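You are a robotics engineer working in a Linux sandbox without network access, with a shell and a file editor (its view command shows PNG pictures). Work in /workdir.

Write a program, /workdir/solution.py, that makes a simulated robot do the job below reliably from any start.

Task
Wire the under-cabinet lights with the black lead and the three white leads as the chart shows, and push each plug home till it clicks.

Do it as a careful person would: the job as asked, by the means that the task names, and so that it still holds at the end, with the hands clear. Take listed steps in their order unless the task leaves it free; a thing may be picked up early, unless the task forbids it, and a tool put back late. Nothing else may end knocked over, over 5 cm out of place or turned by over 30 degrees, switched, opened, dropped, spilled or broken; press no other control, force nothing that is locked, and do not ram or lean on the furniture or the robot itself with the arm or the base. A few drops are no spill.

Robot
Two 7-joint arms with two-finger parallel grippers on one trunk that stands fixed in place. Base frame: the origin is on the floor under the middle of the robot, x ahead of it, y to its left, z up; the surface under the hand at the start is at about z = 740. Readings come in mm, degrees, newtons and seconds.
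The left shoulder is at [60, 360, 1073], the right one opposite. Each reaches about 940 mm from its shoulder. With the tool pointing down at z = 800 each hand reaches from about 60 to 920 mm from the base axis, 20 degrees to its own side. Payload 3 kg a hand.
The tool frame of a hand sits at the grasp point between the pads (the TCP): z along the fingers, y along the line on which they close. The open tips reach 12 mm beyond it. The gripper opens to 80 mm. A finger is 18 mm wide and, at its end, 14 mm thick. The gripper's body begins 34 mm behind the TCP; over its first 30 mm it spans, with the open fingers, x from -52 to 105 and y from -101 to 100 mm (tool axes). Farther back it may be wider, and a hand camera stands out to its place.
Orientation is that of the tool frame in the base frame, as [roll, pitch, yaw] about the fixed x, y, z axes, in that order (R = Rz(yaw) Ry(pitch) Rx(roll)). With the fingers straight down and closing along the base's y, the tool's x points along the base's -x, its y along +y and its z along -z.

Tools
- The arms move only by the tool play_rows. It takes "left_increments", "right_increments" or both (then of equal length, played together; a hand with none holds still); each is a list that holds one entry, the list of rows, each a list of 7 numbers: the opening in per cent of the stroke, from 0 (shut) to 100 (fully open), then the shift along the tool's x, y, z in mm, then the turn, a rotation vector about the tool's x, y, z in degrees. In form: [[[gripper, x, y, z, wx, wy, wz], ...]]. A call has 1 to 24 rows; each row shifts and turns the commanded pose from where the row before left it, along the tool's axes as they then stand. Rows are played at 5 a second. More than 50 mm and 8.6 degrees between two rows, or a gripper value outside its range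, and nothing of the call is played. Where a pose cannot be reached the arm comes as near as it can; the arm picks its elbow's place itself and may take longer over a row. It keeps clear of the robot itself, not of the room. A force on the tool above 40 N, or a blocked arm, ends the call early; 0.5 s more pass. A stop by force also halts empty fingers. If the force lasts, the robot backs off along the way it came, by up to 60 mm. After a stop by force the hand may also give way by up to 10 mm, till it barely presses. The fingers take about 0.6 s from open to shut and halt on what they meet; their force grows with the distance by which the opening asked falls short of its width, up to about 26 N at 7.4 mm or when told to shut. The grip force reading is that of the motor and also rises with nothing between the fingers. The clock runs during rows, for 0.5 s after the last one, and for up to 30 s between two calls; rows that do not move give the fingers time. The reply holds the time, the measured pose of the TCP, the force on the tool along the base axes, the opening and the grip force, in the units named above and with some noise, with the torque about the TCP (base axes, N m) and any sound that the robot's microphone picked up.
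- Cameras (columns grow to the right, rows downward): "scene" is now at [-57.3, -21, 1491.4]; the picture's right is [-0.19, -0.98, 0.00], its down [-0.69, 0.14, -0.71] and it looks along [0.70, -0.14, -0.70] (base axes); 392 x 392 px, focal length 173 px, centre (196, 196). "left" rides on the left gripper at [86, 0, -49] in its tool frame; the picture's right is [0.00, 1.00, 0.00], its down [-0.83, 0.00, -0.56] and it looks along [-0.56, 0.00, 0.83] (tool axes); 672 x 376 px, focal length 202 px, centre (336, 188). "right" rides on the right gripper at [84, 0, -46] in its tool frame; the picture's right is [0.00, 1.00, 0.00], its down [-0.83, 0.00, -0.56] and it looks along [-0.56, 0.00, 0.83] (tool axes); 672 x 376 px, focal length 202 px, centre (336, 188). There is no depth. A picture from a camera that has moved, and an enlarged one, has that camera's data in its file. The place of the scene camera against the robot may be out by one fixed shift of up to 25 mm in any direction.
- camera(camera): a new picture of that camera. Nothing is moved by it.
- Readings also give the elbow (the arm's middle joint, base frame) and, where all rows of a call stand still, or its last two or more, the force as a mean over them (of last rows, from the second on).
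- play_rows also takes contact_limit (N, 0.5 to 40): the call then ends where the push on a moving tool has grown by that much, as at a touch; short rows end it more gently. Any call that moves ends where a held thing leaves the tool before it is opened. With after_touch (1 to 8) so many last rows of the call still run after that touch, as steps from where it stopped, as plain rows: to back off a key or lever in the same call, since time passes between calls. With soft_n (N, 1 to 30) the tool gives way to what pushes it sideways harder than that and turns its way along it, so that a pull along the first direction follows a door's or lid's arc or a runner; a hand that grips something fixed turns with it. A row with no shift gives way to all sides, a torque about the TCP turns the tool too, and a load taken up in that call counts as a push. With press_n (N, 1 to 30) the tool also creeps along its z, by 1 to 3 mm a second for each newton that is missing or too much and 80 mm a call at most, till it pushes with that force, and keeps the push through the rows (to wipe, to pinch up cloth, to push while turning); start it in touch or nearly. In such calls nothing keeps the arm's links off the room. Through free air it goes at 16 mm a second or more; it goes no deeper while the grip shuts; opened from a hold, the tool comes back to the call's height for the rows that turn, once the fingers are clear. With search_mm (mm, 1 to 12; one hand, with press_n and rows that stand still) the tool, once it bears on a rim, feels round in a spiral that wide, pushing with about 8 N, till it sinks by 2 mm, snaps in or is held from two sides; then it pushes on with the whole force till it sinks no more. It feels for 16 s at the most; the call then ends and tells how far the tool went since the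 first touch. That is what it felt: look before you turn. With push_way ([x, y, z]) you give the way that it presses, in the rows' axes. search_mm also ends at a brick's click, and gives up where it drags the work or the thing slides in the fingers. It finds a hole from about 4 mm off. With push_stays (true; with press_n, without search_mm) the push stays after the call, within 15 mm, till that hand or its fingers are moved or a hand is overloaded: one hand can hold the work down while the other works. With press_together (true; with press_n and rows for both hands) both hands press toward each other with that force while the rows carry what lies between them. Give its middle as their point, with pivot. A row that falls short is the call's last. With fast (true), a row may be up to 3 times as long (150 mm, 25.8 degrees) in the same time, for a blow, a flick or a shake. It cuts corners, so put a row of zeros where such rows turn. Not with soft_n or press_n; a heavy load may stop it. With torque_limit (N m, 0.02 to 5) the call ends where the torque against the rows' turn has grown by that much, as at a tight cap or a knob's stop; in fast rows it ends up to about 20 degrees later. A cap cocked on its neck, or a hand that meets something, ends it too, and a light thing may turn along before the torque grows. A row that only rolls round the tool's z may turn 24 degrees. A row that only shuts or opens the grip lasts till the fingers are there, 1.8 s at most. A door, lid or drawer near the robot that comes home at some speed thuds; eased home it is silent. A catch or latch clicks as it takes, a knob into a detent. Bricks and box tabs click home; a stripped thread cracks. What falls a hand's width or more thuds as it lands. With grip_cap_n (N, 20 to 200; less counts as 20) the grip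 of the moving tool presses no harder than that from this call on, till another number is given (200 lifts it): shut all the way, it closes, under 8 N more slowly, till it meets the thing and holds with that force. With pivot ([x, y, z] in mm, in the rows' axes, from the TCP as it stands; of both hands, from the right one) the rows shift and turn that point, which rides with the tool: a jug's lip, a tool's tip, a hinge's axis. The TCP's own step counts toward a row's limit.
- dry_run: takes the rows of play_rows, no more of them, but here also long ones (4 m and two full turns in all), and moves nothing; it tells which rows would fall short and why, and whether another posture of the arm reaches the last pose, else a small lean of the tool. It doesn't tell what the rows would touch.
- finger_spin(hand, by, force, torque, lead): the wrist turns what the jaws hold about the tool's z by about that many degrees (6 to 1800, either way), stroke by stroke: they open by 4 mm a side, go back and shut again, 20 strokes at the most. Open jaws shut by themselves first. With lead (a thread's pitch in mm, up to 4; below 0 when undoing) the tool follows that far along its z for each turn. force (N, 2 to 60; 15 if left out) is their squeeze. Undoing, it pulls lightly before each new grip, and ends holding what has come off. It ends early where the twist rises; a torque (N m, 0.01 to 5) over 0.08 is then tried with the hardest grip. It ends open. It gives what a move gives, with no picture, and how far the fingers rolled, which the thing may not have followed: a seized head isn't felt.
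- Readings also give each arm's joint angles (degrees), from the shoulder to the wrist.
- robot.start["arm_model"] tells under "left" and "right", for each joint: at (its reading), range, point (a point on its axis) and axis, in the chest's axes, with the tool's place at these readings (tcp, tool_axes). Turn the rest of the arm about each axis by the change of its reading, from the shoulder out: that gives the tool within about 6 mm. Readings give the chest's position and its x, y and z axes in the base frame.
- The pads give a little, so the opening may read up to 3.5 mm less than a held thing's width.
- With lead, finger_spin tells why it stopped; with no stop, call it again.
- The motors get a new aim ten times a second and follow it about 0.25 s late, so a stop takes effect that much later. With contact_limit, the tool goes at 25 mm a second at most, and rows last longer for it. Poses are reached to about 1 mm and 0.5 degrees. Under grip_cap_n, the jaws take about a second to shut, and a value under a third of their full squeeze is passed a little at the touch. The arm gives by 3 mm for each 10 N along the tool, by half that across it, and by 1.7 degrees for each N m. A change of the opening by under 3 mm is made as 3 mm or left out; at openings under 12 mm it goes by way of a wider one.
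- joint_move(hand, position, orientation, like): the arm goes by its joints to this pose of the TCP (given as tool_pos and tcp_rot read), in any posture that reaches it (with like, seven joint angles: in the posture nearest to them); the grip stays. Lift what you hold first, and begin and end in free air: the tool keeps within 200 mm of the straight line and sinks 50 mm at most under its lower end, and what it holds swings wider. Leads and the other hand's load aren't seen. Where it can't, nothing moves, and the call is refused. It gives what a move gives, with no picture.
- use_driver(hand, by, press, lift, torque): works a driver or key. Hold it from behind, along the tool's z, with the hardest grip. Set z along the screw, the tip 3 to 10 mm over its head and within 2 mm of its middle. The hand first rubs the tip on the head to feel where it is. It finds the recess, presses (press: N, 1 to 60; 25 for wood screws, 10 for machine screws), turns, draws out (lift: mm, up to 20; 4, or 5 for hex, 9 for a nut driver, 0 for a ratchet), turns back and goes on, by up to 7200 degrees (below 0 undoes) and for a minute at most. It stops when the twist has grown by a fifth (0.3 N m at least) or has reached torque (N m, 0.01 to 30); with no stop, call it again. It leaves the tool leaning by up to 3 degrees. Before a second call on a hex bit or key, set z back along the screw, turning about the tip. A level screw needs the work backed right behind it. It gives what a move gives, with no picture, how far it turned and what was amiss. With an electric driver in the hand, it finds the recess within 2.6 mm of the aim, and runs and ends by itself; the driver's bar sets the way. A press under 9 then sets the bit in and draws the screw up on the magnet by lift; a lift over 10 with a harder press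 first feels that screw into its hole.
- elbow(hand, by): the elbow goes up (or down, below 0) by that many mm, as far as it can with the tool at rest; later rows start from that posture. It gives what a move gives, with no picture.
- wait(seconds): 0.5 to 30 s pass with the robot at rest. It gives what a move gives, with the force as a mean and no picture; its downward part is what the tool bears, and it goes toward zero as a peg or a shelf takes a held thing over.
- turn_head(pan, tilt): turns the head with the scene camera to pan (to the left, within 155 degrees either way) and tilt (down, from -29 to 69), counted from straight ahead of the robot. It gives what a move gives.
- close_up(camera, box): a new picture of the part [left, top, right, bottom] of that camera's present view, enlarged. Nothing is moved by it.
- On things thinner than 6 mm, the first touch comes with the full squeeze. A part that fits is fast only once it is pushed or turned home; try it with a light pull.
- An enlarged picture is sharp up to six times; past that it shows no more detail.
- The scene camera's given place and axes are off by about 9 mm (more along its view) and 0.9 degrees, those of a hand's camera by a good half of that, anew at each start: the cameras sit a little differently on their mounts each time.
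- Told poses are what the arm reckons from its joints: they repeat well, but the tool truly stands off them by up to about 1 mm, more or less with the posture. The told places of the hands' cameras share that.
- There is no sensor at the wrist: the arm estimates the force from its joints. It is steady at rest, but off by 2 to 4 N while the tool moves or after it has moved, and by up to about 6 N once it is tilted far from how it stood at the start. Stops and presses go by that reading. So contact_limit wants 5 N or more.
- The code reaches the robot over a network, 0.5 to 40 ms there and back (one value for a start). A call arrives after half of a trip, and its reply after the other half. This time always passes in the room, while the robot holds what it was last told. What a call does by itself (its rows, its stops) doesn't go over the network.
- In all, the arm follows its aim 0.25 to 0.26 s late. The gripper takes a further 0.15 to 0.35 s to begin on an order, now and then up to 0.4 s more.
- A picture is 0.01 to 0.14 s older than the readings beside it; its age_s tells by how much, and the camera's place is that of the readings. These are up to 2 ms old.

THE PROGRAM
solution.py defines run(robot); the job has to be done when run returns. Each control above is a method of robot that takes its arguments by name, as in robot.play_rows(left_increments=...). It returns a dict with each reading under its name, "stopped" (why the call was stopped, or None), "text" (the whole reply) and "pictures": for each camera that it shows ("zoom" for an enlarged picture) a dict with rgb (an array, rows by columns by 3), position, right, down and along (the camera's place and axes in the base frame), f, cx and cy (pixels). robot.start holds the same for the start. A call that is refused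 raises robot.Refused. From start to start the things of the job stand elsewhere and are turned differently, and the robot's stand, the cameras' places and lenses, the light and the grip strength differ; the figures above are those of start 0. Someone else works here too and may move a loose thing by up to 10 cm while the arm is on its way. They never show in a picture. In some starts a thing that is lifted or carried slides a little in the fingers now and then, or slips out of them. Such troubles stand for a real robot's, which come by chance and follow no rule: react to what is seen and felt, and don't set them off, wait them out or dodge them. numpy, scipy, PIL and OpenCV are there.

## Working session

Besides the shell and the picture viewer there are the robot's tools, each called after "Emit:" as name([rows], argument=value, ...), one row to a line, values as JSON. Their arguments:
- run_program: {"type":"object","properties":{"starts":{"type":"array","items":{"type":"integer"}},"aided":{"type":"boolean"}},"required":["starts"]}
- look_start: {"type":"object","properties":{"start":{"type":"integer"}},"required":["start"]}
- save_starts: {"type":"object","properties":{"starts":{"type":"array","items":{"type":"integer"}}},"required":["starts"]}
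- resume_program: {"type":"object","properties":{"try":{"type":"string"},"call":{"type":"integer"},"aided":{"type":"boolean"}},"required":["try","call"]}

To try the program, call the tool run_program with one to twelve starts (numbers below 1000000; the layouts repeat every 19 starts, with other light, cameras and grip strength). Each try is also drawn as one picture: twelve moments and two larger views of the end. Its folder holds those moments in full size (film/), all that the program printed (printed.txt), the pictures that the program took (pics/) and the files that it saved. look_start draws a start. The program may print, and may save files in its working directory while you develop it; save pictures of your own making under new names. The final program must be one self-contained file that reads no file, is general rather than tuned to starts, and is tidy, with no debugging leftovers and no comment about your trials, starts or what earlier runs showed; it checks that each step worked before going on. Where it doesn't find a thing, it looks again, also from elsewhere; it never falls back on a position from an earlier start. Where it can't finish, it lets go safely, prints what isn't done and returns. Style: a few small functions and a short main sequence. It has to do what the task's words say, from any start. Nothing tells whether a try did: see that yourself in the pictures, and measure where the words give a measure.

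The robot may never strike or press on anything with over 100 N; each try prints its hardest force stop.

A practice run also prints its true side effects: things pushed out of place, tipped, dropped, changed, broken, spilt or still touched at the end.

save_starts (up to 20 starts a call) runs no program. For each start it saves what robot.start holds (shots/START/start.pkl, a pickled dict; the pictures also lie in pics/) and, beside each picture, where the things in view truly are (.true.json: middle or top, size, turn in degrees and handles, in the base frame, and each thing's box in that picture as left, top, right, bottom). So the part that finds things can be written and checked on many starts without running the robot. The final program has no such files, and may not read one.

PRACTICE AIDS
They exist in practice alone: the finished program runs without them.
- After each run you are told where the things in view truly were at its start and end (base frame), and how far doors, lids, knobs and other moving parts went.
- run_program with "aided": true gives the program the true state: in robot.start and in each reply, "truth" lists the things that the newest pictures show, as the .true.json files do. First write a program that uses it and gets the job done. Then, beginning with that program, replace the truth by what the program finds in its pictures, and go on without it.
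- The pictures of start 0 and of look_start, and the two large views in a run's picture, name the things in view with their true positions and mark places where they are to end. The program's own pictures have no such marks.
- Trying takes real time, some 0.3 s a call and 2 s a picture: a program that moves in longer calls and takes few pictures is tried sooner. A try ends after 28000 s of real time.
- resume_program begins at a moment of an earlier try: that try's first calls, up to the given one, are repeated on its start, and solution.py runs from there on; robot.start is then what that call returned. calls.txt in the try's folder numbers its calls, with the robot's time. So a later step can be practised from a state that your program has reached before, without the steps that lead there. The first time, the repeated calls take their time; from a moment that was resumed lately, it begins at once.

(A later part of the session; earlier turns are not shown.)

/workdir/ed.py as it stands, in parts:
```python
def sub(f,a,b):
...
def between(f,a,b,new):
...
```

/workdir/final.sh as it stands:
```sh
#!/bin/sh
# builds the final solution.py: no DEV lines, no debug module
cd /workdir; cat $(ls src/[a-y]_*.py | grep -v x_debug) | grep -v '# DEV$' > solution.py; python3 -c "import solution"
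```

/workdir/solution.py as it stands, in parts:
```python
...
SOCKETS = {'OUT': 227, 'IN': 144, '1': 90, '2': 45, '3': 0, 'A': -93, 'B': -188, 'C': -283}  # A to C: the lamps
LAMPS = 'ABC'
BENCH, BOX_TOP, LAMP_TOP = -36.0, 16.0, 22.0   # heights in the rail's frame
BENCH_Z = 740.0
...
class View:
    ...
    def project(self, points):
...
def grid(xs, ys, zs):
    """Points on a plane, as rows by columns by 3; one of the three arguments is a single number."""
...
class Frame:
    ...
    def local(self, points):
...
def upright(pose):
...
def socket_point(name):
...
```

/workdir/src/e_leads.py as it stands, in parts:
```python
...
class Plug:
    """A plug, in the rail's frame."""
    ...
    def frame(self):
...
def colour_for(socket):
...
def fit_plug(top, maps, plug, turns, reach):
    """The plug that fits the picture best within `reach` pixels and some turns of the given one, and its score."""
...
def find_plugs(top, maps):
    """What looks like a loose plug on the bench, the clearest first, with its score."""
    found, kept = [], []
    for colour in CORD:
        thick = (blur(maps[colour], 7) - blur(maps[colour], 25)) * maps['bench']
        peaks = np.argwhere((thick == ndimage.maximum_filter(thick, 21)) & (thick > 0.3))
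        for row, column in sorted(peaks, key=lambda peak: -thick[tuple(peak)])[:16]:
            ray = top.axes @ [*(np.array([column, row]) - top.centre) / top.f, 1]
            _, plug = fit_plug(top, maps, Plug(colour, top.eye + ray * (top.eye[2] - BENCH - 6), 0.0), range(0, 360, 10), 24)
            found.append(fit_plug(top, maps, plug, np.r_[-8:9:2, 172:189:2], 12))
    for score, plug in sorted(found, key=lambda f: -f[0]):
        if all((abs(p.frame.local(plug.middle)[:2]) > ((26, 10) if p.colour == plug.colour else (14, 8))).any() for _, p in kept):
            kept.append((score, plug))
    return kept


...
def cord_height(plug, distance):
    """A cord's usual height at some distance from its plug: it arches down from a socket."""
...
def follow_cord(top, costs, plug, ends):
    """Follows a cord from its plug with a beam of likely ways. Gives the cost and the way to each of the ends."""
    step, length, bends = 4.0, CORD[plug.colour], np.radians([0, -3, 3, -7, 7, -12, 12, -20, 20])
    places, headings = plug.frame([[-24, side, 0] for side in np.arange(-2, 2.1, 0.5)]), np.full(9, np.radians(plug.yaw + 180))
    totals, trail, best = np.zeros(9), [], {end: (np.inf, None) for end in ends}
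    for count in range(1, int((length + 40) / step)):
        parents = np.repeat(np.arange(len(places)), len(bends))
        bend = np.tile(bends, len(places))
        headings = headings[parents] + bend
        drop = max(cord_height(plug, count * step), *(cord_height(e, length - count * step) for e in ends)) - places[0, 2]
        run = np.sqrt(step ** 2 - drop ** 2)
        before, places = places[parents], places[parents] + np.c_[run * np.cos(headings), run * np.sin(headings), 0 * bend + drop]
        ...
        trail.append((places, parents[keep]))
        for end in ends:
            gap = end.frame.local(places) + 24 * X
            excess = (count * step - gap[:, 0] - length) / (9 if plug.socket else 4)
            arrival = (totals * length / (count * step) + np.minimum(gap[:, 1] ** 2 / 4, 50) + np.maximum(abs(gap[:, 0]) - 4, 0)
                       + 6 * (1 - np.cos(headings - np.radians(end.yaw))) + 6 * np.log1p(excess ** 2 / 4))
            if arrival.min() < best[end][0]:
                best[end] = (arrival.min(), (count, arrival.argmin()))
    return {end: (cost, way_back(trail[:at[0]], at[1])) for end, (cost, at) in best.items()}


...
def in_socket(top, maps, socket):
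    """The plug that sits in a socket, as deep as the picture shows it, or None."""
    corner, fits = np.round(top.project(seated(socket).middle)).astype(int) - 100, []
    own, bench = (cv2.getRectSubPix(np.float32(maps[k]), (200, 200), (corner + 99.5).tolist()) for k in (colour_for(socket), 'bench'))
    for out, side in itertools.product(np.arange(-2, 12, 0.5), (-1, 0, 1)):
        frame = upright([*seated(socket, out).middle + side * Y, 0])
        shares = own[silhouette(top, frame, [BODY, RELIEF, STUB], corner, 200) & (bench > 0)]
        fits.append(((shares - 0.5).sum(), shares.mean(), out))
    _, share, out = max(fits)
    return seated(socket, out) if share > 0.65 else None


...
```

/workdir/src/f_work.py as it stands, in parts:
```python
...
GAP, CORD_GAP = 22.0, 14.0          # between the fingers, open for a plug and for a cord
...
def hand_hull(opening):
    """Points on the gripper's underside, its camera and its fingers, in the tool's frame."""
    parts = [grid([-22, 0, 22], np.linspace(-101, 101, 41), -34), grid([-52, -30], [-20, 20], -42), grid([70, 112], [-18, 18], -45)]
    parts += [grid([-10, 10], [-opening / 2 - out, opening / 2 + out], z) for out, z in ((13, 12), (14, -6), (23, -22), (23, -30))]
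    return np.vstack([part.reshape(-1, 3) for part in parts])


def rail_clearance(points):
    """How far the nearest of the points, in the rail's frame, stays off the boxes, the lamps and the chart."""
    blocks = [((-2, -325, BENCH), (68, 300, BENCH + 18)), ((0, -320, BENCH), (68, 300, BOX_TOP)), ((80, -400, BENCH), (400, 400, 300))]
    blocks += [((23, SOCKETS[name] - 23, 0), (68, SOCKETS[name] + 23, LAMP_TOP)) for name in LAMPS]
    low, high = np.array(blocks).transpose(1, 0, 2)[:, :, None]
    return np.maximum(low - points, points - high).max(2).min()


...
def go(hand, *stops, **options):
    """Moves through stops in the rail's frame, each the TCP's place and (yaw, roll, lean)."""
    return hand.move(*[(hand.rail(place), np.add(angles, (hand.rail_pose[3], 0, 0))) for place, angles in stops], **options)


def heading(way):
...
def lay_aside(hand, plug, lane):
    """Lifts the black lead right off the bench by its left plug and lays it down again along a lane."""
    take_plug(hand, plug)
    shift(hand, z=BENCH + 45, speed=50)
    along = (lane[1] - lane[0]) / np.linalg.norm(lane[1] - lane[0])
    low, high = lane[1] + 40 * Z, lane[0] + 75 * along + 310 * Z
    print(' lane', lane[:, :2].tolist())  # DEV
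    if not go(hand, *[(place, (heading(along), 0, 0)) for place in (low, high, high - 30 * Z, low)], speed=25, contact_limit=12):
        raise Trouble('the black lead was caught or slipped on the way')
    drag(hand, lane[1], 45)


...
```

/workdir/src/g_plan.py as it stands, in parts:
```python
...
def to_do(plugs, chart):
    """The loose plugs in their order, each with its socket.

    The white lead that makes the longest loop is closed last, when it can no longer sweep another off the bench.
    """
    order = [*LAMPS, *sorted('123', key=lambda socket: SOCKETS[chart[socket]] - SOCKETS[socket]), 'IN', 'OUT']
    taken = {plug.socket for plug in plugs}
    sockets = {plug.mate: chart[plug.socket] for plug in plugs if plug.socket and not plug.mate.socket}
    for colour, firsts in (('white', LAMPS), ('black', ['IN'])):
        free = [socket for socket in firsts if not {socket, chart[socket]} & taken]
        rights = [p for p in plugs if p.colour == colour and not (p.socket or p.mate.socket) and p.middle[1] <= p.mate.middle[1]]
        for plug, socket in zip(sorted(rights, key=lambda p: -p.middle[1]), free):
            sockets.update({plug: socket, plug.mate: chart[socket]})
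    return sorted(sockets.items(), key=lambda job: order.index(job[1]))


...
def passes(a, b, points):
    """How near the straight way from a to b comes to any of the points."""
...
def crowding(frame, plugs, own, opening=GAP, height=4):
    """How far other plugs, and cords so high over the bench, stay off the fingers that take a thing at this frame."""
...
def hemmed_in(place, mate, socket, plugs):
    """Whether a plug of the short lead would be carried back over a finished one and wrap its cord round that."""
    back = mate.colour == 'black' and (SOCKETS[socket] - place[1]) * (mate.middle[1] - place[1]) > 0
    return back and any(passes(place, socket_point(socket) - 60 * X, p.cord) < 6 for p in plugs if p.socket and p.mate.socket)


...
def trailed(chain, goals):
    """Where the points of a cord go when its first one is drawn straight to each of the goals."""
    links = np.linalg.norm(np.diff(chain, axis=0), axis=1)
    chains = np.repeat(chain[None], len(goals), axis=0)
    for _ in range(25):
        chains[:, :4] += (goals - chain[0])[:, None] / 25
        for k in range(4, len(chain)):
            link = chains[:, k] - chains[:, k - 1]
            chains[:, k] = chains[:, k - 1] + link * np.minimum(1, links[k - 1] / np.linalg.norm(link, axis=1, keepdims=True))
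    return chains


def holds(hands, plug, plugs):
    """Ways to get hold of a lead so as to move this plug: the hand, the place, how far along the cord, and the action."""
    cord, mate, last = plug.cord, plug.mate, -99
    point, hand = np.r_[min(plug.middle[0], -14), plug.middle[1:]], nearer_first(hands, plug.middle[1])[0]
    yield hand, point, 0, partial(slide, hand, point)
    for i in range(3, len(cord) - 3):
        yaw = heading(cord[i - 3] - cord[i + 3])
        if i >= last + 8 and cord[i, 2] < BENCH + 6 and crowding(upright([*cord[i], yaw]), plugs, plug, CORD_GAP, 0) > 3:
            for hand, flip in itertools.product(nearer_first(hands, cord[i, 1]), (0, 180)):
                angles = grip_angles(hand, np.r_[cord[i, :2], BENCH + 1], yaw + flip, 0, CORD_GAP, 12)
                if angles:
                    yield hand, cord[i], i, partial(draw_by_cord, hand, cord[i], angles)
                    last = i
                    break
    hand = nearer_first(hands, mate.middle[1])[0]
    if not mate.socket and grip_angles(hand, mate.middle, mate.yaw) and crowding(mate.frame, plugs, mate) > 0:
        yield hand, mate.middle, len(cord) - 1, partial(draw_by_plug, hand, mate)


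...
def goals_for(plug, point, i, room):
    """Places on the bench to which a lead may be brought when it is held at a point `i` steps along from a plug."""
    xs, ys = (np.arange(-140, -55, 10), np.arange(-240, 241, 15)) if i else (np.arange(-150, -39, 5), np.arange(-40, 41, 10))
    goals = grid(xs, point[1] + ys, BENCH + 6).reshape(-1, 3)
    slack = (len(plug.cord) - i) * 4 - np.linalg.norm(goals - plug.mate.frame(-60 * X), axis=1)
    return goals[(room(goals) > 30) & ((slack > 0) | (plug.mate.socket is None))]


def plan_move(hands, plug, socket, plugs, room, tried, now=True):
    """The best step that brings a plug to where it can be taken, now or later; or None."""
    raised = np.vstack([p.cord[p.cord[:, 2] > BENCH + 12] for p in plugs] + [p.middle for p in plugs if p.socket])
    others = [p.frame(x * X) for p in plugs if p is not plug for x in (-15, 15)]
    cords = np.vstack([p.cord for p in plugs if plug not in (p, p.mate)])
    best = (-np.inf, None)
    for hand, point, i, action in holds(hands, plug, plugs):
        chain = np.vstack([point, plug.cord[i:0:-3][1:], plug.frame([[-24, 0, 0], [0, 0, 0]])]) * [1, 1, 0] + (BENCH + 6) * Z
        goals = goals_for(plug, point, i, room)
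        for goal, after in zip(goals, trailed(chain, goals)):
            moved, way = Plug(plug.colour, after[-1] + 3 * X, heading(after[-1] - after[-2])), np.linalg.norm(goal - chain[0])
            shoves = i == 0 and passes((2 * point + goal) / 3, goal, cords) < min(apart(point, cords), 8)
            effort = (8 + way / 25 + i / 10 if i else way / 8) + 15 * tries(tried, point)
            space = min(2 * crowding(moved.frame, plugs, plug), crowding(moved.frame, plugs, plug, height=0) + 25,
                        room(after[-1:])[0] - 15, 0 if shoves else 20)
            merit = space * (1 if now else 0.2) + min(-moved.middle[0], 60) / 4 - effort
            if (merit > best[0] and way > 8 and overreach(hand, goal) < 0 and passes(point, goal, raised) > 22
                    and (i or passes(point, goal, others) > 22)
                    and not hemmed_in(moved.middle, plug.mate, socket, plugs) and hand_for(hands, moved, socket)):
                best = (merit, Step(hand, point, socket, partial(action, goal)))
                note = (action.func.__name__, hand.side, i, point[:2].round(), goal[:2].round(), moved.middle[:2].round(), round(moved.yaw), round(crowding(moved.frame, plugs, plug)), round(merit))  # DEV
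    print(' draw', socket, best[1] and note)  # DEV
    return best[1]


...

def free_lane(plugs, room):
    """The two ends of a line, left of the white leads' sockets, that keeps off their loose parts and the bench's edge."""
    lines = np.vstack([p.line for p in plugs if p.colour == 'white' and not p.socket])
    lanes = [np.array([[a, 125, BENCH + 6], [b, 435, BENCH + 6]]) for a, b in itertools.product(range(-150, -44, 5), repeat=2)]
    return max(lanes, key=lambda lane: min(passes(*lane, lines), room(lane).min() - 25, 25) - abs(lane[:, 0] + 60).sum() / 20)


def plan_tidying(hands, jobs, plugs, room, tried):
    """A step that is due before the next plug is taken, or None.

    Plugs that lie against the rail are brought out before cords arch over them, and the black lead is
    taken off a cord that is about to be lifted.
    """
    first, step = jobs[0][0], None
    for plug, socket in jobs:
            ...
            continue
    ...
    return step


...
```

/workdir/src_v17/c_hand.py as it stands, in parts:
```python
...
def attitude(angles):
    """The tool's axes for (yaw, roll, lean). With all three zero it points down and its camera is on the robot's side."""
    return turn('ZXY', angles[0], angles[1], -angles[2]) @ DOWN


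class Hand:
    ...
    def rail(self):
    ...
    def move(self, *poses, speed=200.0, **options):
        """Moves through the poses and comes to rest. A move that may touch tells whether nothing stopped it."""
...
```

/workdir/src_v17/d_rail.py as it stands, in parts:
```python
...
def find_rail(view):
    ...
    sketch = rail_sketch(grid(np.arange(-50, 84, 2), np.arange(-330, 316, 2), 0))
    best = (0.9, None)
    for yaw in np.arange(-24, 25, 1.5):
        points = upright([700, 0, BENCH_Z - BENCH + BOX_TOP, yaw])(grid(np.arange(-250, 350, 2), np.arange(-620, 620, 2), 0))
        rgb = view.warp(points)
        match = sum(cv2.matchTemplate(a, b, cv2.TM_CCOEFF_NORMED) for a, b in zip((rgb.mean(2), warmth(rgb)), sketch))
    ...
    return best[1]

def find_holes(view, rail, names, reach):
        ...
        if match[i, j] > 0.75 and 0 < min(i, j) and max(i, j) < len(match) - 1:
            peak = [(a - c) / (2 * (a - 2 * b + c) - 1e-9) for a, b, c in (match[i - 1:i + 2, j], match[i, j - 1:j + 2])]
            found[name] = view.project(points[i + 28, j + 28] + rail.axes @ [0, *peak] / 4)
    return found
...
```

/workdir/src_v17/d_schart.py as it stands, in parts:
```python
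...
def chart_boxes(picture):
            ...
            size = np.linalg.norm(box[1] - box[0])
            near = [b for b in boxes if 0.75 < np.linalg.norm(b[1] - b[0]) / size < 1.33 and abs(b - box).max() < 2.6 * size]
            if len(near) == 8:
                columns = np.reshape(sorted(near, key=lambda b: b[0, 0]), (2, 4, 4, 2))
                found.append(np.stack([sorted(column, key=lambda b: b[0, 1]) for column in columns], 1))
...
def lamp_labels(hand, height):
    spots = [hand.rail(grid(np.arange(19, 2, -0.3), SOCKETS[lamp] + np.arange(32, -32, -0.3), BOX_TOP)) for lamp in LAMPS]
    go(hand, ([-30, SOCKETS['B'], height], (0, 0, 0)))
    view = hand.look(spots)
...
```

```bash
cd /workdir && cp -r src src_v18 && python3 t3.py 017_start116:0,4,6,8 016_start89:0,1 015_start84:7,8 2>&1 | sed 's/^doubt \([^ ]*\) .*/doubt \1/' > /tmp/before.txt; python3 - <<'E'
from ed import *
sub('c_hand.py', '''"""The tool's axes for (yaw, roll, lean). With all three zero it points down and its camera is on the robot's side."""''',
 '''"""The tool's axes for (yaw, roll, lean). With all three zero it points down, its camera toward the robot."""''')
sub('d_rail.py', '''    best = (0.9, None)
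    for yaw in np.arange(-24, 25, 1.5):
        points = upright([700, 0, BENCH_Z - BENCH + BOX_TOP, yaw])(grid(np.arange(-250, 350, 2), np.arange(-620, 620, 2), 0))
''','''    plane, best = grid(np.arange(-250, 350, 2), np.arange(-620, 620, 2), 0), (0.9, None)
    for yaw in np.arange(-24, 25, 1.5):
        points = upright([700, 0, BENCH_Z - BENCH + BOX_TOP, yaw])(plane)
''')
sub('d_rail.py', '''            peak = [(a - c) / (2 * (a - 2 * b + c) - 1e-9) for a, b, c in (match[i - 1:i + 2, j], match[i, j - 1:j + 2])]
''','''            cuts = match[i - 1:i + 2, j], match[i, j - 1:j + 2]
            peak = [(a - c) / (2 * (a - 2 * b + c) - 1e-9) for a, b, c in cuts]
''')
sub('d_schart.py', '''            near = [b for b in boxes if 0.75 < np.linalg.norm(b[1] - b[0]) / size < 1.33 and abs(b - box).max() < 2.6 * size]
''','''            near = [b for b in boxes
                    if 0.75 < np.linalg.norm(b[1] - b[0]) / size < 1.33 and abs(b - box).max() < 2.6 * size]
''')
sub('d_schart.py', '''    spots = [hand.rail(grid(np.arange(19, 2, -0.3), SOCKETS[lamp] + np.arange(32, -32, -0.3), BOX_TOP)) for lamp in LAMPS]
''','''    label = grid(np.arange(19, 2, -0.3), np.arange(32, -32, -0.3), BOX_TOP)
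    spots = [hand.rail(socket_point(lamp) + label) for lamp in LAMPS]
''')
sub('e_leads.py', '''            _, plug = fit_plug(top, maps, Plug(colour, top.eye + ray * (top.eye[2] - BENCH - 6), 0.0), range(0, 360, 10), 24)
''','''            guess = Plug(colour, top.eye + ray * (top.eye[2] - BENCH - 6), 0.0)
            _, plug = fit_plug(top, maps, guess, range(0, 360, 10), 24)
''')
sub('e_leads.py', '''        if all((abs(p.frame.local(plug.middle)[:2]) > ((26, 10) if p.colour == plug.colour else (14, 8))).any() for _, p in kept):
''','''        if all((abs(p.frame.local(plug.middle)[:2]) > ((26, 10) if p.colour == plug.colour else (14, 8))).any()
               for _, p in kept):
''')
between('e_leads.py', "    places, headings = plug.frame([[-24, side, 0]", "    return {end: (cost, way_back", '''    places = plug.frame([[-24, side, 0] for side in np.arange(-2, 2.1, 0.5)])
    headings, totals = np.full(9, np.radians(plug.yaw + 180)), np.zeros(9)
    trail, best = [], {end: (np.inf, None) for end in ends}
    for count in range(1, int((length + 40) / step)):
        gone, parents = count * step, np.repeat(np.arange(len(places)), len(bends))
        bend = np.tile(bends, len(places))
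        headings, before = headings[parents] + bend, places[parents]
        drop = max(cord_height(plug, gone), *(cord_height(end, length - gone) for end in ends)) - places[0, 2]
        run = np.sqrt(step ** 2 - drop ** 2)
        places = before + np.c_[run * np.cos(headings), run * np.sin(headings), np.full(len(bend), drop)]
        a, b = top.project(before), top.project(places)
        way = np.round(np.degrees(np.arctan2(*(a - b).T)) / 5).astype(int) % 36
        column, row = np.clip(np.round((a + b) / 2).astype(int), 0, np.array(costs.shape[:0:-1]) - 1).T
        totals = totals[parents] + costs[way, row, column] + 6 * bend ** 2
        order = np.argsort(totals)
        cells = np.round(np.c_[places[order, :2] * 1.3, np.degrees(headings[order]) / 4]).astype(np.int64)
        keep = order[np.sort(np.unique(cells @ [1 << 32, 1 << 16, 1], return_index=True)[1])[:1200]]
        places, headings, totals = places[keep], headings[keep], totals[keep]
        trail.append((places, parents[keep]))
        for end in ends:
            gap = end.frame.local(places) + 24 * X
            excess = (gone - gap[:, 0] - length) / (9 if plug.socket else 4)
            arrival = (totals * length / gone + np.minimum(gap[:, 1] ** 2 / 4, 50) + np.maximum(abs(gap[:, 0]) - 4, 0)
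                       + 6 * (1 - np.cos(headings - np.radians(end.yaw))) + 6 * np.log1p(excess ** 2 / 4))
            if arrival.min() < best[end][0]:
                best[end] = (arrival.min(), (count, arrival.argmin()))
''')
sub('e_leads.py', '''    own, bench = (cv2.getRectSubPix(np.float32(maps[k]), (200, 200), (corner + 99.5).tolist()) for k in (colour_for(socket), 'bench'))
''','''    own, bench = (cv2.getRectSubPix(np.float32(maps[name]), (200, 200), (corner + 99.5).tolist())
                  for name in (colour_for(socket), 'bench'))
''')
between('f_work.py', "    parts = [grid([-22, 0, 22]", "    return np.vstack([part.reshape", '''    parts = [grid([-22, 0, 22], np.linspace(-101, 101, 41), -34),
             grid([-52, -30], [-20, 20], -42), grid([70, 112], [-18, 18], -45)]
    for out, z in ((13, 12), (14, -6), (23, -22), (23, -30)):
        parts.append(grid([-10, 10], [-opening / 2 - out, opening / 2 + out], z))
''')
sub('f_work.py', '''((0, -320, BENCH), (68, 300, BOX_TOP)), ((80, -400, BENCH), (400, 400, 300))]''','''((0, -320, BENCH), (68, 300, BOX_TOP)),
              ((80, -400, BENCH), (400, 400, 300))]''')
sub('f_work.py', '''    return hand.move(*[(hand.rail(place), np.add(angles, (hand.rail_pose[3], 0, 0))) for place, angles in stops], **options)
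''','''    poses = [(hand.rail(place), np.add(angles, (hand.rail_pose[3], 0, 0))) for place, angles in stops]
    return hand.move(*poses, **options)
''')
sub('f_work.py', '''    if not go(hand, *[(place, (heading(along), 0, 0)) for place in (low, high, high - 30 * Z, low)], speed=25, contact_limit=12):
''','''    stops = [(place, (heading(along), 0, 0)) for place in (low, high, high - 30 * Z, low)]
    if not go(hand, *stops, speed=25, contact_limit=12):
''')
sub('g_plan.py', '''        rights = [p for p in plugs if p.colour == colour and not (p.socket or p.mate.socket) and p.middle[1] <= p.mate.middle[1]]
''','''        loose = [p for p in plugs if p.colour == colour and not (p.socket or p.mate.socket)]
        rights = [p for p in loose if p.middle[1] <= p.mate.middle[1]]
''')
sub('g_plan.py', '''    return back and any(passes(place, socket_point(socket) - 60 * X, p.cord) < 6 for p in plugs if p.socket and p.mate.socket)
''','''    finished = [p.cord for p in plugs if p.socket and p.mate.socket]
    return back and any(passes(place, socket_point(socket) - 60 * X, cord) < 6 for cord in finished)
''')
sub('g_plan.py', '''            chains[:, k] = chains[:, k - 1] + link * np.minimum(1, links[k - 1] / np.linalg.norm(link, axis=1, keepdims=True))
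''','''            share = np.minimum(1, links[k - 1] / np.linalg.norm(link, axis=1, keepdims=True))
            chains[:, k] = chains[:, k - 1] + link * share
''')
sub('g_plan.py', '''"""Ways to get hold of a lead so as to move this plug: the hand, the place, how far along the cord, and the action."""''',
 '''"""Ways to get hold of a lead so as to move this plug: hand, place, steps along the cord, and action."""''')
sub('g_plan.py', '''        if i >= last + 8 and cord[i, 2] < BENCH + 6 and crowding(upright([*cord[i], yaw]), plugs, plug, CORD_GAP, 0) > 3:
''','''        frame = upright([*cord[i], yaw])
        if i >= last + 8 and cord[i, 2] < BENCH + 6 and crowding(frame, plugs, plug, CORD_GAP, 0) > 3:
''')
sub('g_plan.py', '''    xs, ys = (np.arange(-140, -55, 10), np.arange(-240, 241, 15)) if i else (np.arange(-150, -39, 5), np.arange(-40, 41, 10))
''','''    xs = np.arange(-140, -55, 10) if i else np.arange(-150, -39, 5)
    ys = np.arange(-240, 241, 15) if i else np.arange(-40, 41, 10)
''')
sub('g_plan.py', '''        chain = np.vstack([point, plug.cord[i:0:-3][1:], plug.frame([[-24, 0, 0], [0, 0, 0]])]) * [1, 1, 0] + (BENCH + 6) * Z
''','''        chain = np.vstack([point, plug.cord[i:0:-3][1:], plug.frame([[-24, 0, 0], [0, 0, 0]])])
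        chain[:, 2] = BENCH + 6
''')
sub('g_plan.py', '''            moved, way = Plug(plug.colour, after[-1] + 3 * X, heading(after[-1] - after[-2])), np.linalg.norm(goal - chain[0])
''','''            moved = Plug(plug.colour, after[-1] + 3 * X, heading(after[-1] - after[-2]))
            way = np.linalg.norm(goal - chain[0])
''')
between('g_plan.py', "def free_lane", "def plan_tidying", '''def free_lane(plugs, room):
    """The ends of a line, left of the white leads' sockets, that keeps off their loose parts and the bench's edge."""
    lines = np.vstack([p.line for p in plugs if p.colour == 'white' and not p.socket])
    xs = range(-150, -44, 5)
    lanes = [np.array([[a, 125, BENCH + 6], [b, 435, BENCH + 6]]) for a, b in itertools.product(xs, xs)]
    gaps = [min(passes(*lane, lines), room(lane).min() - 25, 25) for lane in lanes]
    return lanes[np.argmax([gap - abs(lane[:, 0] + 60).sum() / 20 for gap, lane in zip(gaps, lanes)])]


''')
E
./final.sh; awk 'length>120 {print FNR": "$0}' solution.py; python3 t3.py 017_start116:0,4,6,8 016_start89:0,1 015_start84:7,8 2>&1 | sed 's/^doubt \([^ ]*\) .*/doubt \1/' > /tmp/after.txt; diff /tmp/before.txt /tmp/after.txt && echo SAME; wc -l /tmp/after.txt solution.py; tail -12 /tmp/after.txt; ls
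```

```text
SAME
   68 /tmp/after.txt
 1158 solution.py
 1226 total
  covered []
 option IN connect left [-88. 107.] -82 0 0 False
 draw IN ('draw_by_cord', 'left', 18, array([-103.,  203.]), array([-100.,  218.]), array([-87., 122.]), -83, 15, 25)
doubt 0
== 015_start84 8 ['1', '2', '3', 'A', 'B', 'C']
 survey white [('1', -0.5), ('2', -0.5), ('3', 0.0), ('A', -1.0), ('B', -1.5), ('C', -1.5)] []
  join white [5, 5, 5] [0, 0, 0] inf
 survey black [] [0.75, 0.74]
  join black [1] [8] inf
  covered []
 option IN connect left [-89. 124.] -88 18 18 free
doubt 0
ba0.py
base.py
build.sh
collect.py
dev.py
ed.py
final.sh
lib.py
pics
runs
shots
show.sh
solution.py
src
src_v12
src_v14
src_v15
src_v16
src_v17
src_v18
start0
t1.py
t2.py
t3.py
t4.py
t5.py
t6.py
t7.py
t8.py
tops.py
util.py
v
```

```bash
cd /workdir && rm -rf src_v18 && cp -r src src_v18 && cp solution.py final_v18.py; md5sum solution.py
```

```text
e36105f9148c227923d7b9fdaf8691d9  solution.py
```

Emit:
run_program(starts=[152,153,154,155,156,157,158,159,160,161,162,163], aided=false)

```text
start 152: the program ran to its end; ended at 643 s after 336 calls; force stops 0; side effects: none; picture: runs/018_start152/film.png
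truly, at the start (base frame, mm): black lead middle [689.0, 110.0, 743.0]; black plug middle [688.0, 266.0, 746.0], turned 23.0 degrees; black plug middle [691.0, -46.0, 746.0], turned 93.0 degrees; white lead middle [659.0, -82.0, 744.0]; white plug middle [680.0, 151.0, 746.0], turned 140.0 degrees; white plug middle [669.0, -311.0, 746.0], turned -164.0 degrees; white lead middle [676.0, -139.0, 743.0]; white plug middle [623.0, 91.0, 746.0], turned -75.0 degrees; white plug middle [725.0, -369.0, 746.0], turned 79.0 degrees; white lead middle [620.0, 3.0, 743.0]; white plug middle [647.0, 237.0, 746.0], turned -99.0 degrees; white plug middle [592.0, -231.0, 746.0], turned 84.0 degrees; toe kick clip middle [681.0, 467.0, 755.0], turned -80.0 degrees; leveling foot middle [623.0, 552.0, 759.0], turned -90.0 degrees; leveling foot middle [708.0, 552.0, 759.0], turned -90.0 degrees; toe kick clip middle [806.0, 462.0, 755.0], turned -105.0 degrees
truly, at the end (base frame, mm): black lead middle [648.0, 148.0, 762.0]; black plug middle [731.0, 195.0, 776.0], turned -127.0 degrees; black plug middle [731.0, 112.0, 776.0], turned 101.0 degrees; white lead middle [634.0, -88.0, 755.0]; white plug middle [731.0, 58.0, 775.0], turned -1.0 degrees; white plug middle [731.0, -220.0, 776.0], turned 98.0 degrees; white lead middle [640.0, -148.0, 756.0]; white plug middle [731.0, 13.0, 776.0], turned -7.0 degrees; white plug middle [731.0, -315.0, 776.0], turned -99.0 degrees; white lead middle [609.0, -89.0, 756.0]; white plug middle [730.0, -32.0, 777.0], turned -155.0 degrees; white plug middle [731.0, -125.0, 776.0], turned -176.0 degrees; leveling foot middle [623.0, 552.0, 759.0], turned -90.0 degrees; toe kick clip middle [681.0, 467.0, 755.0], turned -80.0 degrees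; leveling foot middle [708.0, 552.0, 759.0], turned -90.0 degrees; toe kick clip middle [806.0, 462.0, 755.0], turned -105.0 degrees
All eight plugs have clicked home.

start 153: the program ran to its end; ended at 570 s after 298 calls; force stops 0; side effects: none; picture: runs/018_start153/film.png
truly, at the start (base frame, mm): black lead middle [710.0, 89.0, 743.0]; black plug middle [707.0, 245.0, 746.0], turned 60.0 degrees; black plug middle [707.0, -67.0, 746.0], turned 82.0 degrees; white lead middle [585.0, -55.0, 743.0]; white plug middle [574.0, 181.0, 746.0], turned 64.0 degrees; white plug middle [596.0, -290.0, 746.0], turned 103.0 degrees; white lead middle [646.0, 74.0, 743.0]; white plug middle [661.0, 308.0, 746.0], turned 60.0 degrees; white plug middle [657.0, -161.0, 746.0], turned 82.0 degrees; white lead middle [693.0, -22.0, 743.0]; white plug middle [674.0, 212.0, 746.0], turned 74.0 degrees; white plug middle [693.0, -257.0, 746.0], turned 137.0 degrees
truly, at the end (base frame, mm): black lead middle [648.0, 149.0, 762.0]; black plug middle [731.0, 195.0, 776.0], turned -109.0 degrees; black plug middle [731.0, 112.0, 776.0], turned 100.0 degrees; white lead middle [641.0, -154.0, 762.0]; white plug middle [731.0, 13.0, 776.0], turned -87.0 degrees; white plug middle [731.0, -315.0, 776.0], turned 123.0 degrees; white lead middle [609.0, -84.0, 755.0]; white plug middle [731.0, -32.0, 776.0], turned -88.0 degrees; white plug middle [731.0, -125.0, 776.0], turned -143.0 degrees; white lead middle [629.0, -82.0, 755.0]; white plug middle [731.0, 58.0, 776.0], turned -132.0 degrees; white plug middle [730.0, -220.0, 776.0], turned -81.0 degrees; leveling foot middle [623.0, 552.0, 759.0], turned -90.0 degrees; toe kick clip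 middle [681.0, 467.0, 755.0], turned -80.0 degrees; leveling foot middle [708.0, 552.0, 759.0], turned -90.0 degrees; leveling foot middle [793.0, 552.0, 759.0], turned -90.0 degrees
All eight plugs have clicked home.

start 154: the program ran to its end; ended at 700 s after 343 calls; force stops 0; side effects: none; picture: runs/018_start154/film.png
truly, at the start (base frame, mm): black lead middle [697.0, 121.0, 745.0]; black plug middle [717.0, 274.0, 746.0], turned 123.0 degrees; black plug middle [648.0, -26.0, 746.0], turned -117.0 degrees; white lead middle [665.0, -84.0, 743.0]; white plug middle [657.0, 151.0, 746.0], turned 66.0 degrees; white plug middle [672.0, -320.0, 746.0], turned 100.0 degrees; white lead middle [688.0, 51.0, 743.0]; white plug middle [657.0, 285.0, 746.0], turned 3.0 degrees; white plug middle [718.0, -183.0, 746.0], turned -3.0 degrees; white lead middle [597.0, 85.0, 743.0]; white plug middle [613.0, 320.0, 746.0], turned 58.0 degrees; white plug middle [581.0, -150.0, 746.0], turned 97.0 degrees; toe kick clip middle [681.0, 517.0, 755.0], turned -80.0 degrees; leveling foot middle [623.0, 602.0, 759.0], turned -90.0 degrees; leveling foot middle [708.0, 602.0, 759.0], turned -90.0 degrees; toe kick clip middle [806.0, 512.0, 755.0], turned -105.0 degrees
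truly, at the end (base frame, mm): black lead middle [648.0, 200.0, 760.0]; black plug middle [731.0, 245.0, 776.0], turned 169.0 degrees; black plug middle [731.0, 162.0, 776.0], turned 105.0 degrees; white lead middle [640.0, -98.0, 758.0]; white plug middle [731.0, 63.0, 776.0], turned 75.0 degrees; white plug middle [731.0, -265.0, 776.0], turned 100.0 degrees; white lead middle [629.0, -23.0, 754.0]; white plug middle [731.0, 108.0, 776.0], turned 87.0 degrees; white plug middle [731.0, -170.0, 776.0], turned 103.0 degrees; white lead middle [609.0, -38.0, 756.0]; white plug middle [731.0, 18.0, 776.0], turned -67.0 degrees; white plug middle [731.0, -75.0, 776.0], turned -159.0 degrees; leveling foot middle [623.0, 602.0, 759.0], turned -90.0 degrees; toe kick clip middle [681.0, 517.0, 755.0], turned -80.0 degrees; leveling foot middle [708.0, 602.0, 759.0], turned -90.0 degrees; toe kick clip middle [806.0, 512.0, 755.0], turned -105.0 degrees
All eight plugs have clicked home.

start 155: the program ran to its end; ended at 577 s after 305 calls; force stops 0; side effects: none; picture: runs/018_start155/film.png
truly, at the start (base frame, mm): black lead middle [707.0, 119.0, 743.0]; black plug middle [696.0, 275.0, 746.0], turned -9.0 degrees; black plug middle [719.0, -36.0, 746.0], turned -75.0 degrees; white lead middle [676.0, -152.0, 743.0]; white plug middle [666.0, 83.0, 746.0], turned 64.0 degrees; white plug middle [686.0, -388.0, 746.0], turned 103.0 degrees; white lead middle [610.0, -69.0, 744.0]; white plug middle [649.0, 163.0, 746.0], turned -82.0 degrees; white plug middle [578.0, -303.0, 746.0], turned 107.0 degrees; white lead middle [624.0, 101.0, 743.0]; white plug middle [598.0, 336.0, 746.0], turned 16.0 degrees; white plug middle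 [648.0, -133.0, 746.0], turned 56.0 degrees; toe kick clip middle [681.0, 467.0, 755.0], turned -80.0 degrees; toe kick clip middle [806.0, 462.0, 755.0], turned -105.0 degrees; leveling foot middle [623.0, 552.0, 759.0], turned -90.0 degrees; leveling foot middle [708.0, 552.0, 759.0], turned -90.0 degrees
truly, at the end (base frame, mm): black lead middle [648.0, 149.0, 762.0]; black plug middle [731.0, 195.0, 776.0], turned -45.0 degrees; black plug middle [731.0, 112.0, 776.0], turned -121.0 degrees; white lead middle [643.0, -154.0, 755.0]; white plug middle [731.0, 13.0, 776.0], turned 107.0 degrees; white plug middle [731.0, -315.0, 776.0], turned -158.0 degrees; white lead middle [627.0, -84.0, 758.0]; white plug middle [731.0, 58.0, 776.0], turned 76.0 degrees; white plug middle [731.0, -220.0, 776.0], turned -146.0 degrees; white lead middle [609.0, -79.0, 754.0]; white plug middle [731.0, -32.0, 776.0], turned -6.0 degrees; white plug middle [731.0, -125.0, 776.0], turned 100.0 degrees; leveling foot middle [623.0, 552.0, 759.0], turned -90.0 degrees; toe kick clip middle [681.0, 467.0, 755.0], turned -80.0 degrees; leveling foot middle [708.0, 552.0, 759.0], turned -90.0 degrees; leveling foot middle [793.0, 552.0, 759.0], turned -90.0 degrees
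All eight plugs have clicked home.

start 156: the program ran to its end; ended at 572 s after 301 calls; force stops 0; side effects: none; picture: runs/018_start156/film.png
truly, at the start (base frame, mm): black lead middle [691.0, 83.0, 743.0]; black plug middle [678.0, 237.0, 746.0], turned -68.0 degrees; black plug middle [690.0, -73.0, 746.0], turned -59.0 degrees; white lead middle [660.0, -119.0, 743.0]; white plug middle [677.0, 116.0, 746.0], turned 98.0 degrees; white plug middle [641.0, -354.0, 746.0], turned 93.0 degrees; white lead middle [629.0, -40.0, 743.0]; white plug middle [644.0, 195.0, 746.0], turned 66.0 degrees; white plug middle [627.0, -276.0, 746.0], turned 98.0 degrees; white lead middle [611.0, 108.0, 743.0]; white plug middle [629.0, 343.0, 746.0], turned 56.0 degrees; white plug middle [594.0, -127.0, 746.0], turned 91.0 degrees
truly, at the end (base frame, mm): black lead middle [648.0, 149.0, 762.0]; black plug middle [731.0, 195.0, 776.0], turned -72.0 degrees; black plug middle [731.0, 112.0, 776.0], turned 120.0 degrees; white lead middle [643.0, -153.0, 756.0]; white plug middle [731.0, 13.0, 776.0], turned 108.0 degrees; white plug middle [731.0, -315.0, 776.0], turned 105.0 degrees; white lead middle [627.0, -83.0, 755.0]; white plug middle [731.0, 58.0, 775.0], turned 18.0 degrees; white plug middle [731.0, -220.0, 776.0], turned 148.0 degrees; white lead middle [609.0, -88.0, 755.0]; white plug middle [731.0, -32.0, 776.0], turned 53.0 degrees; white plug middle [731.0, -125.0, 776.0], turned -143.0 degrees; leveling foot middle [623.0, 552.0, 759.0], turned -90.0 degrees; toe kick clip middle [681.0, 467.0, 755.0], turned -80.0 degrees; leveling foot middle [708.0, 552.0, 759.0], turned -90.0 degrees; toe kick clip middle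 [806.0, 462.0, 755.0], turned -105.0 degrees
All eight plugs have clicked home.

start 157: the program ran to its end; ended at 682 s after 341 calls; force stops 0; side effects: none; picture: runs/018_start157/film.png
truly, at the start (base frame, mm): black lead middle [698.0, 14.0, 743.0]; black plug middle [706.0, 169.0, 746.0], turned -14.0 degrees; black plug middle [685.0, -142.0, 746.0], turned -98.0 degrees; white lead middle [632.0, -124.0, 743.0]; white plug middle [615.0, 108.0, 746.0], turned 112.0 degrees; white plug middle [614.0, -359.0, 746.0], turned 90.0 degrees; white lead middle [674.0, 23.0, 743.0]; white plug middle [638.0, 256.0, 746.0], turned 96.0 degrees; white plug middle [708.0, -210.0, 746.0], turned 131.0 degrees; white lead middle [581.0, -42.0, 743.0]; white plug middle [574.0, 194.0, 746.0], turned 63.0 degrees; white plug middle [588.0, -277.0, 746.0], turned 102.0 degrees
truly, at the end (base frame, mm): black lead middle [648.0, 149.0, 759.0]; black plug middle [731.0, 195.0, 776.0], turned -68.0 degrees; black plug middle [731.0, 112.0, 776.0], turned -118.0 degrees; white lead middle [642.0, -152.0, 757.0]; white plug middle [731.0, 13.0, 776.0], turned -49.0 degrees; white plug middle [731.0, -315.0, 776.0], turned 174.0 degrees; white lead middle [630.0, -28.0, 765.0]; white plug middle [731.0, -32.0, 776.0], turned 80.0 degrees; white plug middle [731.0, -125.0, 776.0], turned -129.0 degrees; white lead middle [627.0, -83.0, 756.0]; white plug middle [731.0, 58.0, 776.0], turned -16.0 degrees; white plug middle [731.0, -220.0, 776.0], turned -168.0 degrees; leveling foot middle [623.0, 552.0, 759.0], turned -90.0 degrees; toe kick clip middle [681.0, 467.0, 755.0], turned -80.0 degrees; leveling foot middle [708.0, 552.0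, 759.0], turned -90.0 degrees; toe kick clip middle [806.0, 462.0, 755.0], turned -105.0 degrees
All eight plugs have clicked home.

start 158: the program ran to its end; ended at 613 s after 316 calls; force stops 0; side effects: none; picture: runs/018_start158/film.png
truly, at the start (base frame, mm): black lead middle [707.0, 93.0, 743.0]; black plug middle [715.0, 249.0, 746.0], turned -16.0 degrees; black plug middle [699.0, -62.0, 746.0], turned -82.0 degrees; white lead middle [680.0, -82.0, 743.0]; white plug middle [688.0, 154.0, 746.0], turned 60.0 degrees; white plug middle [673.0, -318.0, 746.0], turned 99.0 degrees; white lead middle [620.0, -56.0, 743.0]; white plug middle [645.0, 178.0, 746.0], turned 56.0 degrees; white plug middle [595.0, -291.0, 746.0], turned 94.0 degrees; white lead middle [599.0, 116.0, 743.0]; white plug middle [604.0, 351.0, 746.0], turned 60.0 degrees; white plug middle [594.0, -120.0, 746.0], turned 99.0 degrees; toe kick clip middle [681.0, 467.0, 755.0], turned -80.0 degrees; leveling foot middle [623.0, 552.0, 759.0], turned -90.0 degrees; leveling foot middle [708.0, 552.0, 759.0], turned -90.0 degrees; toe kick clip middle [806.0, 462.0, 755.0], turned -105.0 degrees
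truly, at the end (base frame, mm): black lead middle [647.0, 149.0, 763.0]; black plug middle [731.0, 195.0, 776.0], turned -81.0 degrees; black plug middle [731.0, 112.0, 776.0], turned 75.0 degrees; white lead middle [642.0, -153.0, 755.0]; white plug middle [731.0, 13.0, 776.0], turned 87.0 degrees; white plug middle [731.0, -315.0, 776.0], turned 106.0 degrees; white lead middle [627.0, -83.0, 755.0]; white plug middle [731.0, 58.0, 776.0], turned 90.0 degrees; white plug middle [731.0, -220.0, 776.0], turned -175.0 degrees; white lead middle [609.0, -88.0, 756.0]; white plug middle [731.0, -32.0, 776.0], turned -144.0 degrees; white plug middle [731.0, -125.0, 776.0], turned -169.0 degrees; leveling foot middle [623.0, 552.0, 759.0], turned -90.0 degrees; toe kick clip middle [681.0, 467.0, 755.0], turned -80.0 degrees; leveling foot middle [708.0, 552.0, 759.0], turned -90.0 degrees; toe kick clip middle [806.0, 462.0, 755.0], turned -105.0 degrees
All eight plugs have clicked home.

start 159: the program ran to its end; ended at 607 s after 316 calls; force stops 0; side effects: none; picture: runs/018_start159/film.png
truly, at the start (base frame, mm): black lead middle [693.0, 59.0, 743.0]; black plug middle [680.0, 214.0, 746.0], turned -7.0 degrees; black plug middle [706.0, -97.0, 746.0], turned -71.0 degrees; white lead middle [630.0, -125.0, 743.0]; white plug middle [660.0, 108.0, 746.0], turned 93.0 degrees; white plug middle [603.0, -358.0, 746.0], turned -55.0 degrees; white lead middle [655.0, -6.0, 744.0]; white plug middle [628.0, 228.0, 746.0], turned 80.0 degrees; white plug middle [669.0, -241.0, 746.0], turned 101.0 degrees; white lead middle [682.0, 46.0, 743.0]; white plug middle [662.0, 281.0, 746.0], turned 68.0 degrees; white plug middle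 [702.0, -189.0, 746.0], turned 103.0 degrees
truly, at the end (base frame, mm): black lead middle [647.0, 149.0, 763.0]; black plug middle [731.0, 195.0, 776.0], turned -105.0 degrees; black plug middle [731.0, 112.0, 776.0], turned 98.0 degrees; white lead middle [640.0, -153.0, 759.0]; white plug middle [731.0, 13.0, 776.0], turned 96.0 degrees; white plug middle [730.0, -315.0, 775.0], turned 169.0 degrees; white lead middle [626.0, -84.0, 759.0]; white plug middle [731.0, 58.0, 776.0], turned -10.0 degrees; white plug middle [731.0, -220.0, 776.0], turned 180.0 degrees; white lead middle [615.0, -49.0, 760.0]; white plug middle [731.0, -32.0, 776.0], turned -35.0 degrees; white plug middle [731.0, -125.0, 776.0], turned 103.0 degrees; leveling foot middle [623.0, 552.0, 759.0], turned -90.0 degrees; toe kick clip middle [681.0, 467.0, 755.0], turned -80.0 degrees; leveling foot middle [708.0, 552.0, 759.0], turned -90.0 degrees; toe kick clip middle [806.0, 462.0, 755.0], turned -105.0 degrees
All eight plugs have clicked home.

start 160: the program ran to its end; ended at 616 s after 307 calls; force stops 0; side effects: none; picture: runs/018_start160/film.png
truly, at the start (base frame, mm): black lead middle [668.0, 72.0, 745.0]; black plug middle [699.0, 224.0, 746.0], turned 137.0 degrees; black plug middle [627.0, -78.0, 746.0], turned -59.0 degrees; white lead middle [692.0, -145.0, 743.0]; white plug middle [705.0, 90.0, 746.0], turned 73.0 degrees; white plug middle [695.0, -381.0, 746.0], turned 100.0 degrees; white lead middle [650.0, -77.0, 743.0]; white plug middle [656.0, 159.0, 746.0], turned 81.0 degrees; white plug middle [644.0, -313.0, 746.0], turned 97.0 degrees; white lead middle [623.0, 145.0, 743.0]; white plug middle [657.0, 378.0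, 746.0], turned 53.0 degrees; white plug middle [589.0, -88.0, 746.0], turned 92.0 degrees; toe kick clip middle [681.0, 467.0, 755.0], turned -80.0 degrees
truly, at the end (base frame, mm): black lead middle [648.0, 150.0, 761.0]; black plug middle [731.0, 195.0, 776.0], turned 154.0 degrees; black plug middle [731.0, 112.0, 776.0], turned 158.0 degrees; white lead middle [643.0, -155.0, 755.0]; white plug middle [731.0, 13.0, 776.0], turned -59.0 degrees; white plug middle [731.0, -315.0, 776.0], turned -144.0 degrees; white lead middle [628.0, -83.0, 755.0]; white plug middle [731.0, 58.0, 776.0], turned 83.0 degrees; white plug middle [731.0, -220.0, 776.0], turned 102.0 degrees; white lead middle [609.0, -87.0, 756.0]; white plug middle [731.0, -32.0, 776.0], turned -116.0 degrees; white plug middle [731.0, -125.0, 776.0], turned 165.0 degrees; leveling foot middle [623.0, 552.0, 759.0], turned -90.0 degrees; toe kick clip middle [681.0, 467.0, 755.0], turned -80.0 degrees; leveling foot middle [708.0, 552.0, 759.0], turned -90.0 degrees; leveling foot middle [793.0, 552.0, 759.0], turned -90.0 degrees
All eight plugs have clicked home.

start 161: the program ran to its end; ended at 613 s after 320 calls; force stops 0; side effects: none; picture: runs/018_start161/film.png
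truly, at the start (base frame, mm): black lead middle [713.0, 155.0, 743.0]; black plug middle [716.0, 311.0, 746.0], turned -15.0 degrees; black plug middle [709.0, 0.0, 746.0], turned -81.0 degrees; white lead middle [687.0, -121.0, 743.0]; white plug middle [681.0, 114.0, 746.0], turned 63.0 degrees; white plug middle [692.0, -357.0, 746.0], turned 102.0 degrees; white lead middle [658.0, 29.0, 743.0]; white plug middle [671.0, 264.0, 746.0], turned 59.0 degrees; white plug middle [645.0, -207.0, 746.0], turned 97.0 degrees; white lead middle [622.0, 8.0, 743.0]; white plug middle [636.0, 244.0, 746.0], turned 58.0 degrees; white plug middle [607.0, -227.0, 746.0], turned 97.0 degrees; toe kick clip middle [681.0, 467.0, 755.0], turned -80.0 degrees; leveling foot middle [623.0, 552.0, 759.0], turned -90.0 degrees
truly, at the end (base frame, mm): black lead middle [647.0, 149.0, 762.0]; black plug middle [731.0, 195.0, 776.0], turned 5.0 degrees; black plug middle [731.0, 112.0, 776.0], turned -125.0 degrees; white lead middle [643.0, -153.0, 755.0]; white plug middle [731.0, 13.0, 776.0], turned 90.0 degrees; white plug middle [731.0, -315.0, 776.0], turned -114.0 degrees; white lead middle [610.0, -65.0, 755.0]; white plug middle [730.0, -32.0, 775.0], turned 10.0 degrees; white plug middle [731.0, -125.0, 776.0], turned 105.0 degrees; white lead middle [627.0, -84.0, 759.0]; white plug middle [731.0, 58.0, 776.0], turned 17.0 degrees; white plug middle [731.0, -220.0, 776.0], turned -169.0 degrees; leveling foot middle [623.0, 552.0, 759.0], turned -90.0 degrees; toe kick clip middle [681.0, 467.0, 755.0], turned -80.0 degrees; leveling foot middle [708.0, 552.0, 759.0], turned -90.0 degrees; toe kick clip middle [806.0, 462.0, 755.0], turned -105.0 degrees
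All eight plugs have clicked home.

start 162: the program ran to its end; ended at 568 s after 299 calls; force stops 0; side effects: none; picture: runs/018_start162/film.png
truly, at the start (base frame, mm): black lead middle [756.0, 126.0, 743.0]; black plug middle [762.0, 282.0, 746.0], turned -15.0 degrees; black plug middle [750.0, -29.0, 746.0], turned -81.0 degrees; white lead middle [711.0, 20.0, 744.0]; white plug middle [724.0, 254.0, 747.0], turned -100.0 degrees; white plug middle [715.0, -215.0, 746.0], turned 170.0 degrees; white lead middle [675.0, -9.0, 743.0]; white plug middle [671.0, 227.0, 746.0], turned 63.0 degrees; white plug middle [679.0, -245.0, 746.0], turned 102.0 degrees; white lead middle [717.0, 87.0, 743.0]; white plug middle [695.0, 321.0, 746.0], turned -178.0 degrees; white plug middle [736.0, -148.0, 746.0], turned 34.0 degrees
truly, at the end (base frame, mm): black lead middle [698.0, 199.0, 762.0]; black plug middle [781.0, 245.0, 776.0], turned 5.0 degrees; black plug middle [781.0, 162.0, 776.0], turned -96.0 degrees; white lead middle [681.0, -22.0, 757.0]; white plug middle [781.0, 108.0, 776.0], turned 121.0 degrees; white plug middle [781.0, -170.0, 776.0], turned -114.0 degrees; white lead middle [691.0, -101.0, 761.0]; white plug middle [781.0, 63.0, 776.0], turned -76.0 degrees; white plug middle [781.0, -265.0, 776.0], turned 113.0 degrees; white lead middle [683.0, 20.0, 761.0]; white plug middle [781.0, 18.0, 776.0], turned 87.0 degrees; white plug middle [781.0, -75.0, 776.0], turned -138.0 degrees; leveling foot middle [673.0, 602.0, 759.0], turned -90.0 degrees; toe kick clip middle [731.0, 517.0, 755.0], turned -80.0 degrees; leveling foot middle [758.0, 602.0, 759.0], turned -90.0 degrees
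All eight plugs have clicked home.

start 163: the program ran to its end; ended at 635 s after 324 calls; force stops 1, the hardest at 40 N; side effects: none; picture: runs/018_start163/film.png
truly, at the start (base frame, mm): black lead middle [719.0, 8.0, 743.0]; black plug middle [721.0, 164.0, 746.0], turned -54.0 degrees; black plug middle [717.0, -148.0, 746.0], turned -74.0 degrees; white lead middle [694.0, -105.0, 743.0]; white plug middle [690.0, 131.0, 746.0], turned -16.0 degrees; white plug middle [700.0, -340.0, 746.0], turned 141.0 degrees; white lead middle [669.0, 2.0, 743.0]; white plug middle [631.0, 235.0, 746.0], turned 16.0 degrees; white plug middle [706.0, -230.0, 746.0], turned -82.0 degrees; white lead middle [581.0, -26.0, 743.0]; white plug middle [576.0, 210.0, 746.0], turned 63.0 degrees; white plug middle [586.0, -262.0, 746.0], turned 102.0 degrees; toe kick clip middle [681.0, 467.0, 755.0], turned -80.0 degrees; leveling foot middle [623.0, 552.0, 759.0], turned -90.0 degrees; toe kick clip middle [806.0, 462.0, 755.0], turned -105.0 degrees; leveling foot middle [708.0, 552.0, 759.0], turned -90.0 degrees
truly, at the end (base frame, mm): black lead middle [647.0, 149.0, 762.0]; black plug middle [731.0, 195.0, 776.0], turned 60.0 degrees; black plug middle [731.0, 112.0, 776.0], turned 94.0 degrees; white lead middle [642.0, -152.0, 756.0]; white plug middle [731.0, 13.0, 776.0], turned -113.0 degrees; white plug middle [730.0, -315.0, 776.0], turned -67.0 degrees; white lead middle [625.0, -36.0, 761.0]; white plug middle [731.0, -32.0, 776.0], turned -102.0 degrees; white plug middle [731.0, -125.0, 776.0], turned -93.0 degrees; white lead middle [627.0, -83.0, 757.0]; white plug middle [731.0, 58.0, 776.0], turned 29.0 degrees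; white plug middle [731.0, -220.0, 776.0], turned 138.0 degrees; leveling foot middle [623.0, 552.0, 759.0], turned -90.0 degrees; toe kick clip middle [681.0, 467.0, 755.0], turned -80.0 degrees; leveling foot middle [708.0, 552.0, 759.0], turned -90.0 degrees; toe kick clip middle [806.0, 462.0, 755.0], turned -105.0 degrees
All eight plugs have clicked home.
```

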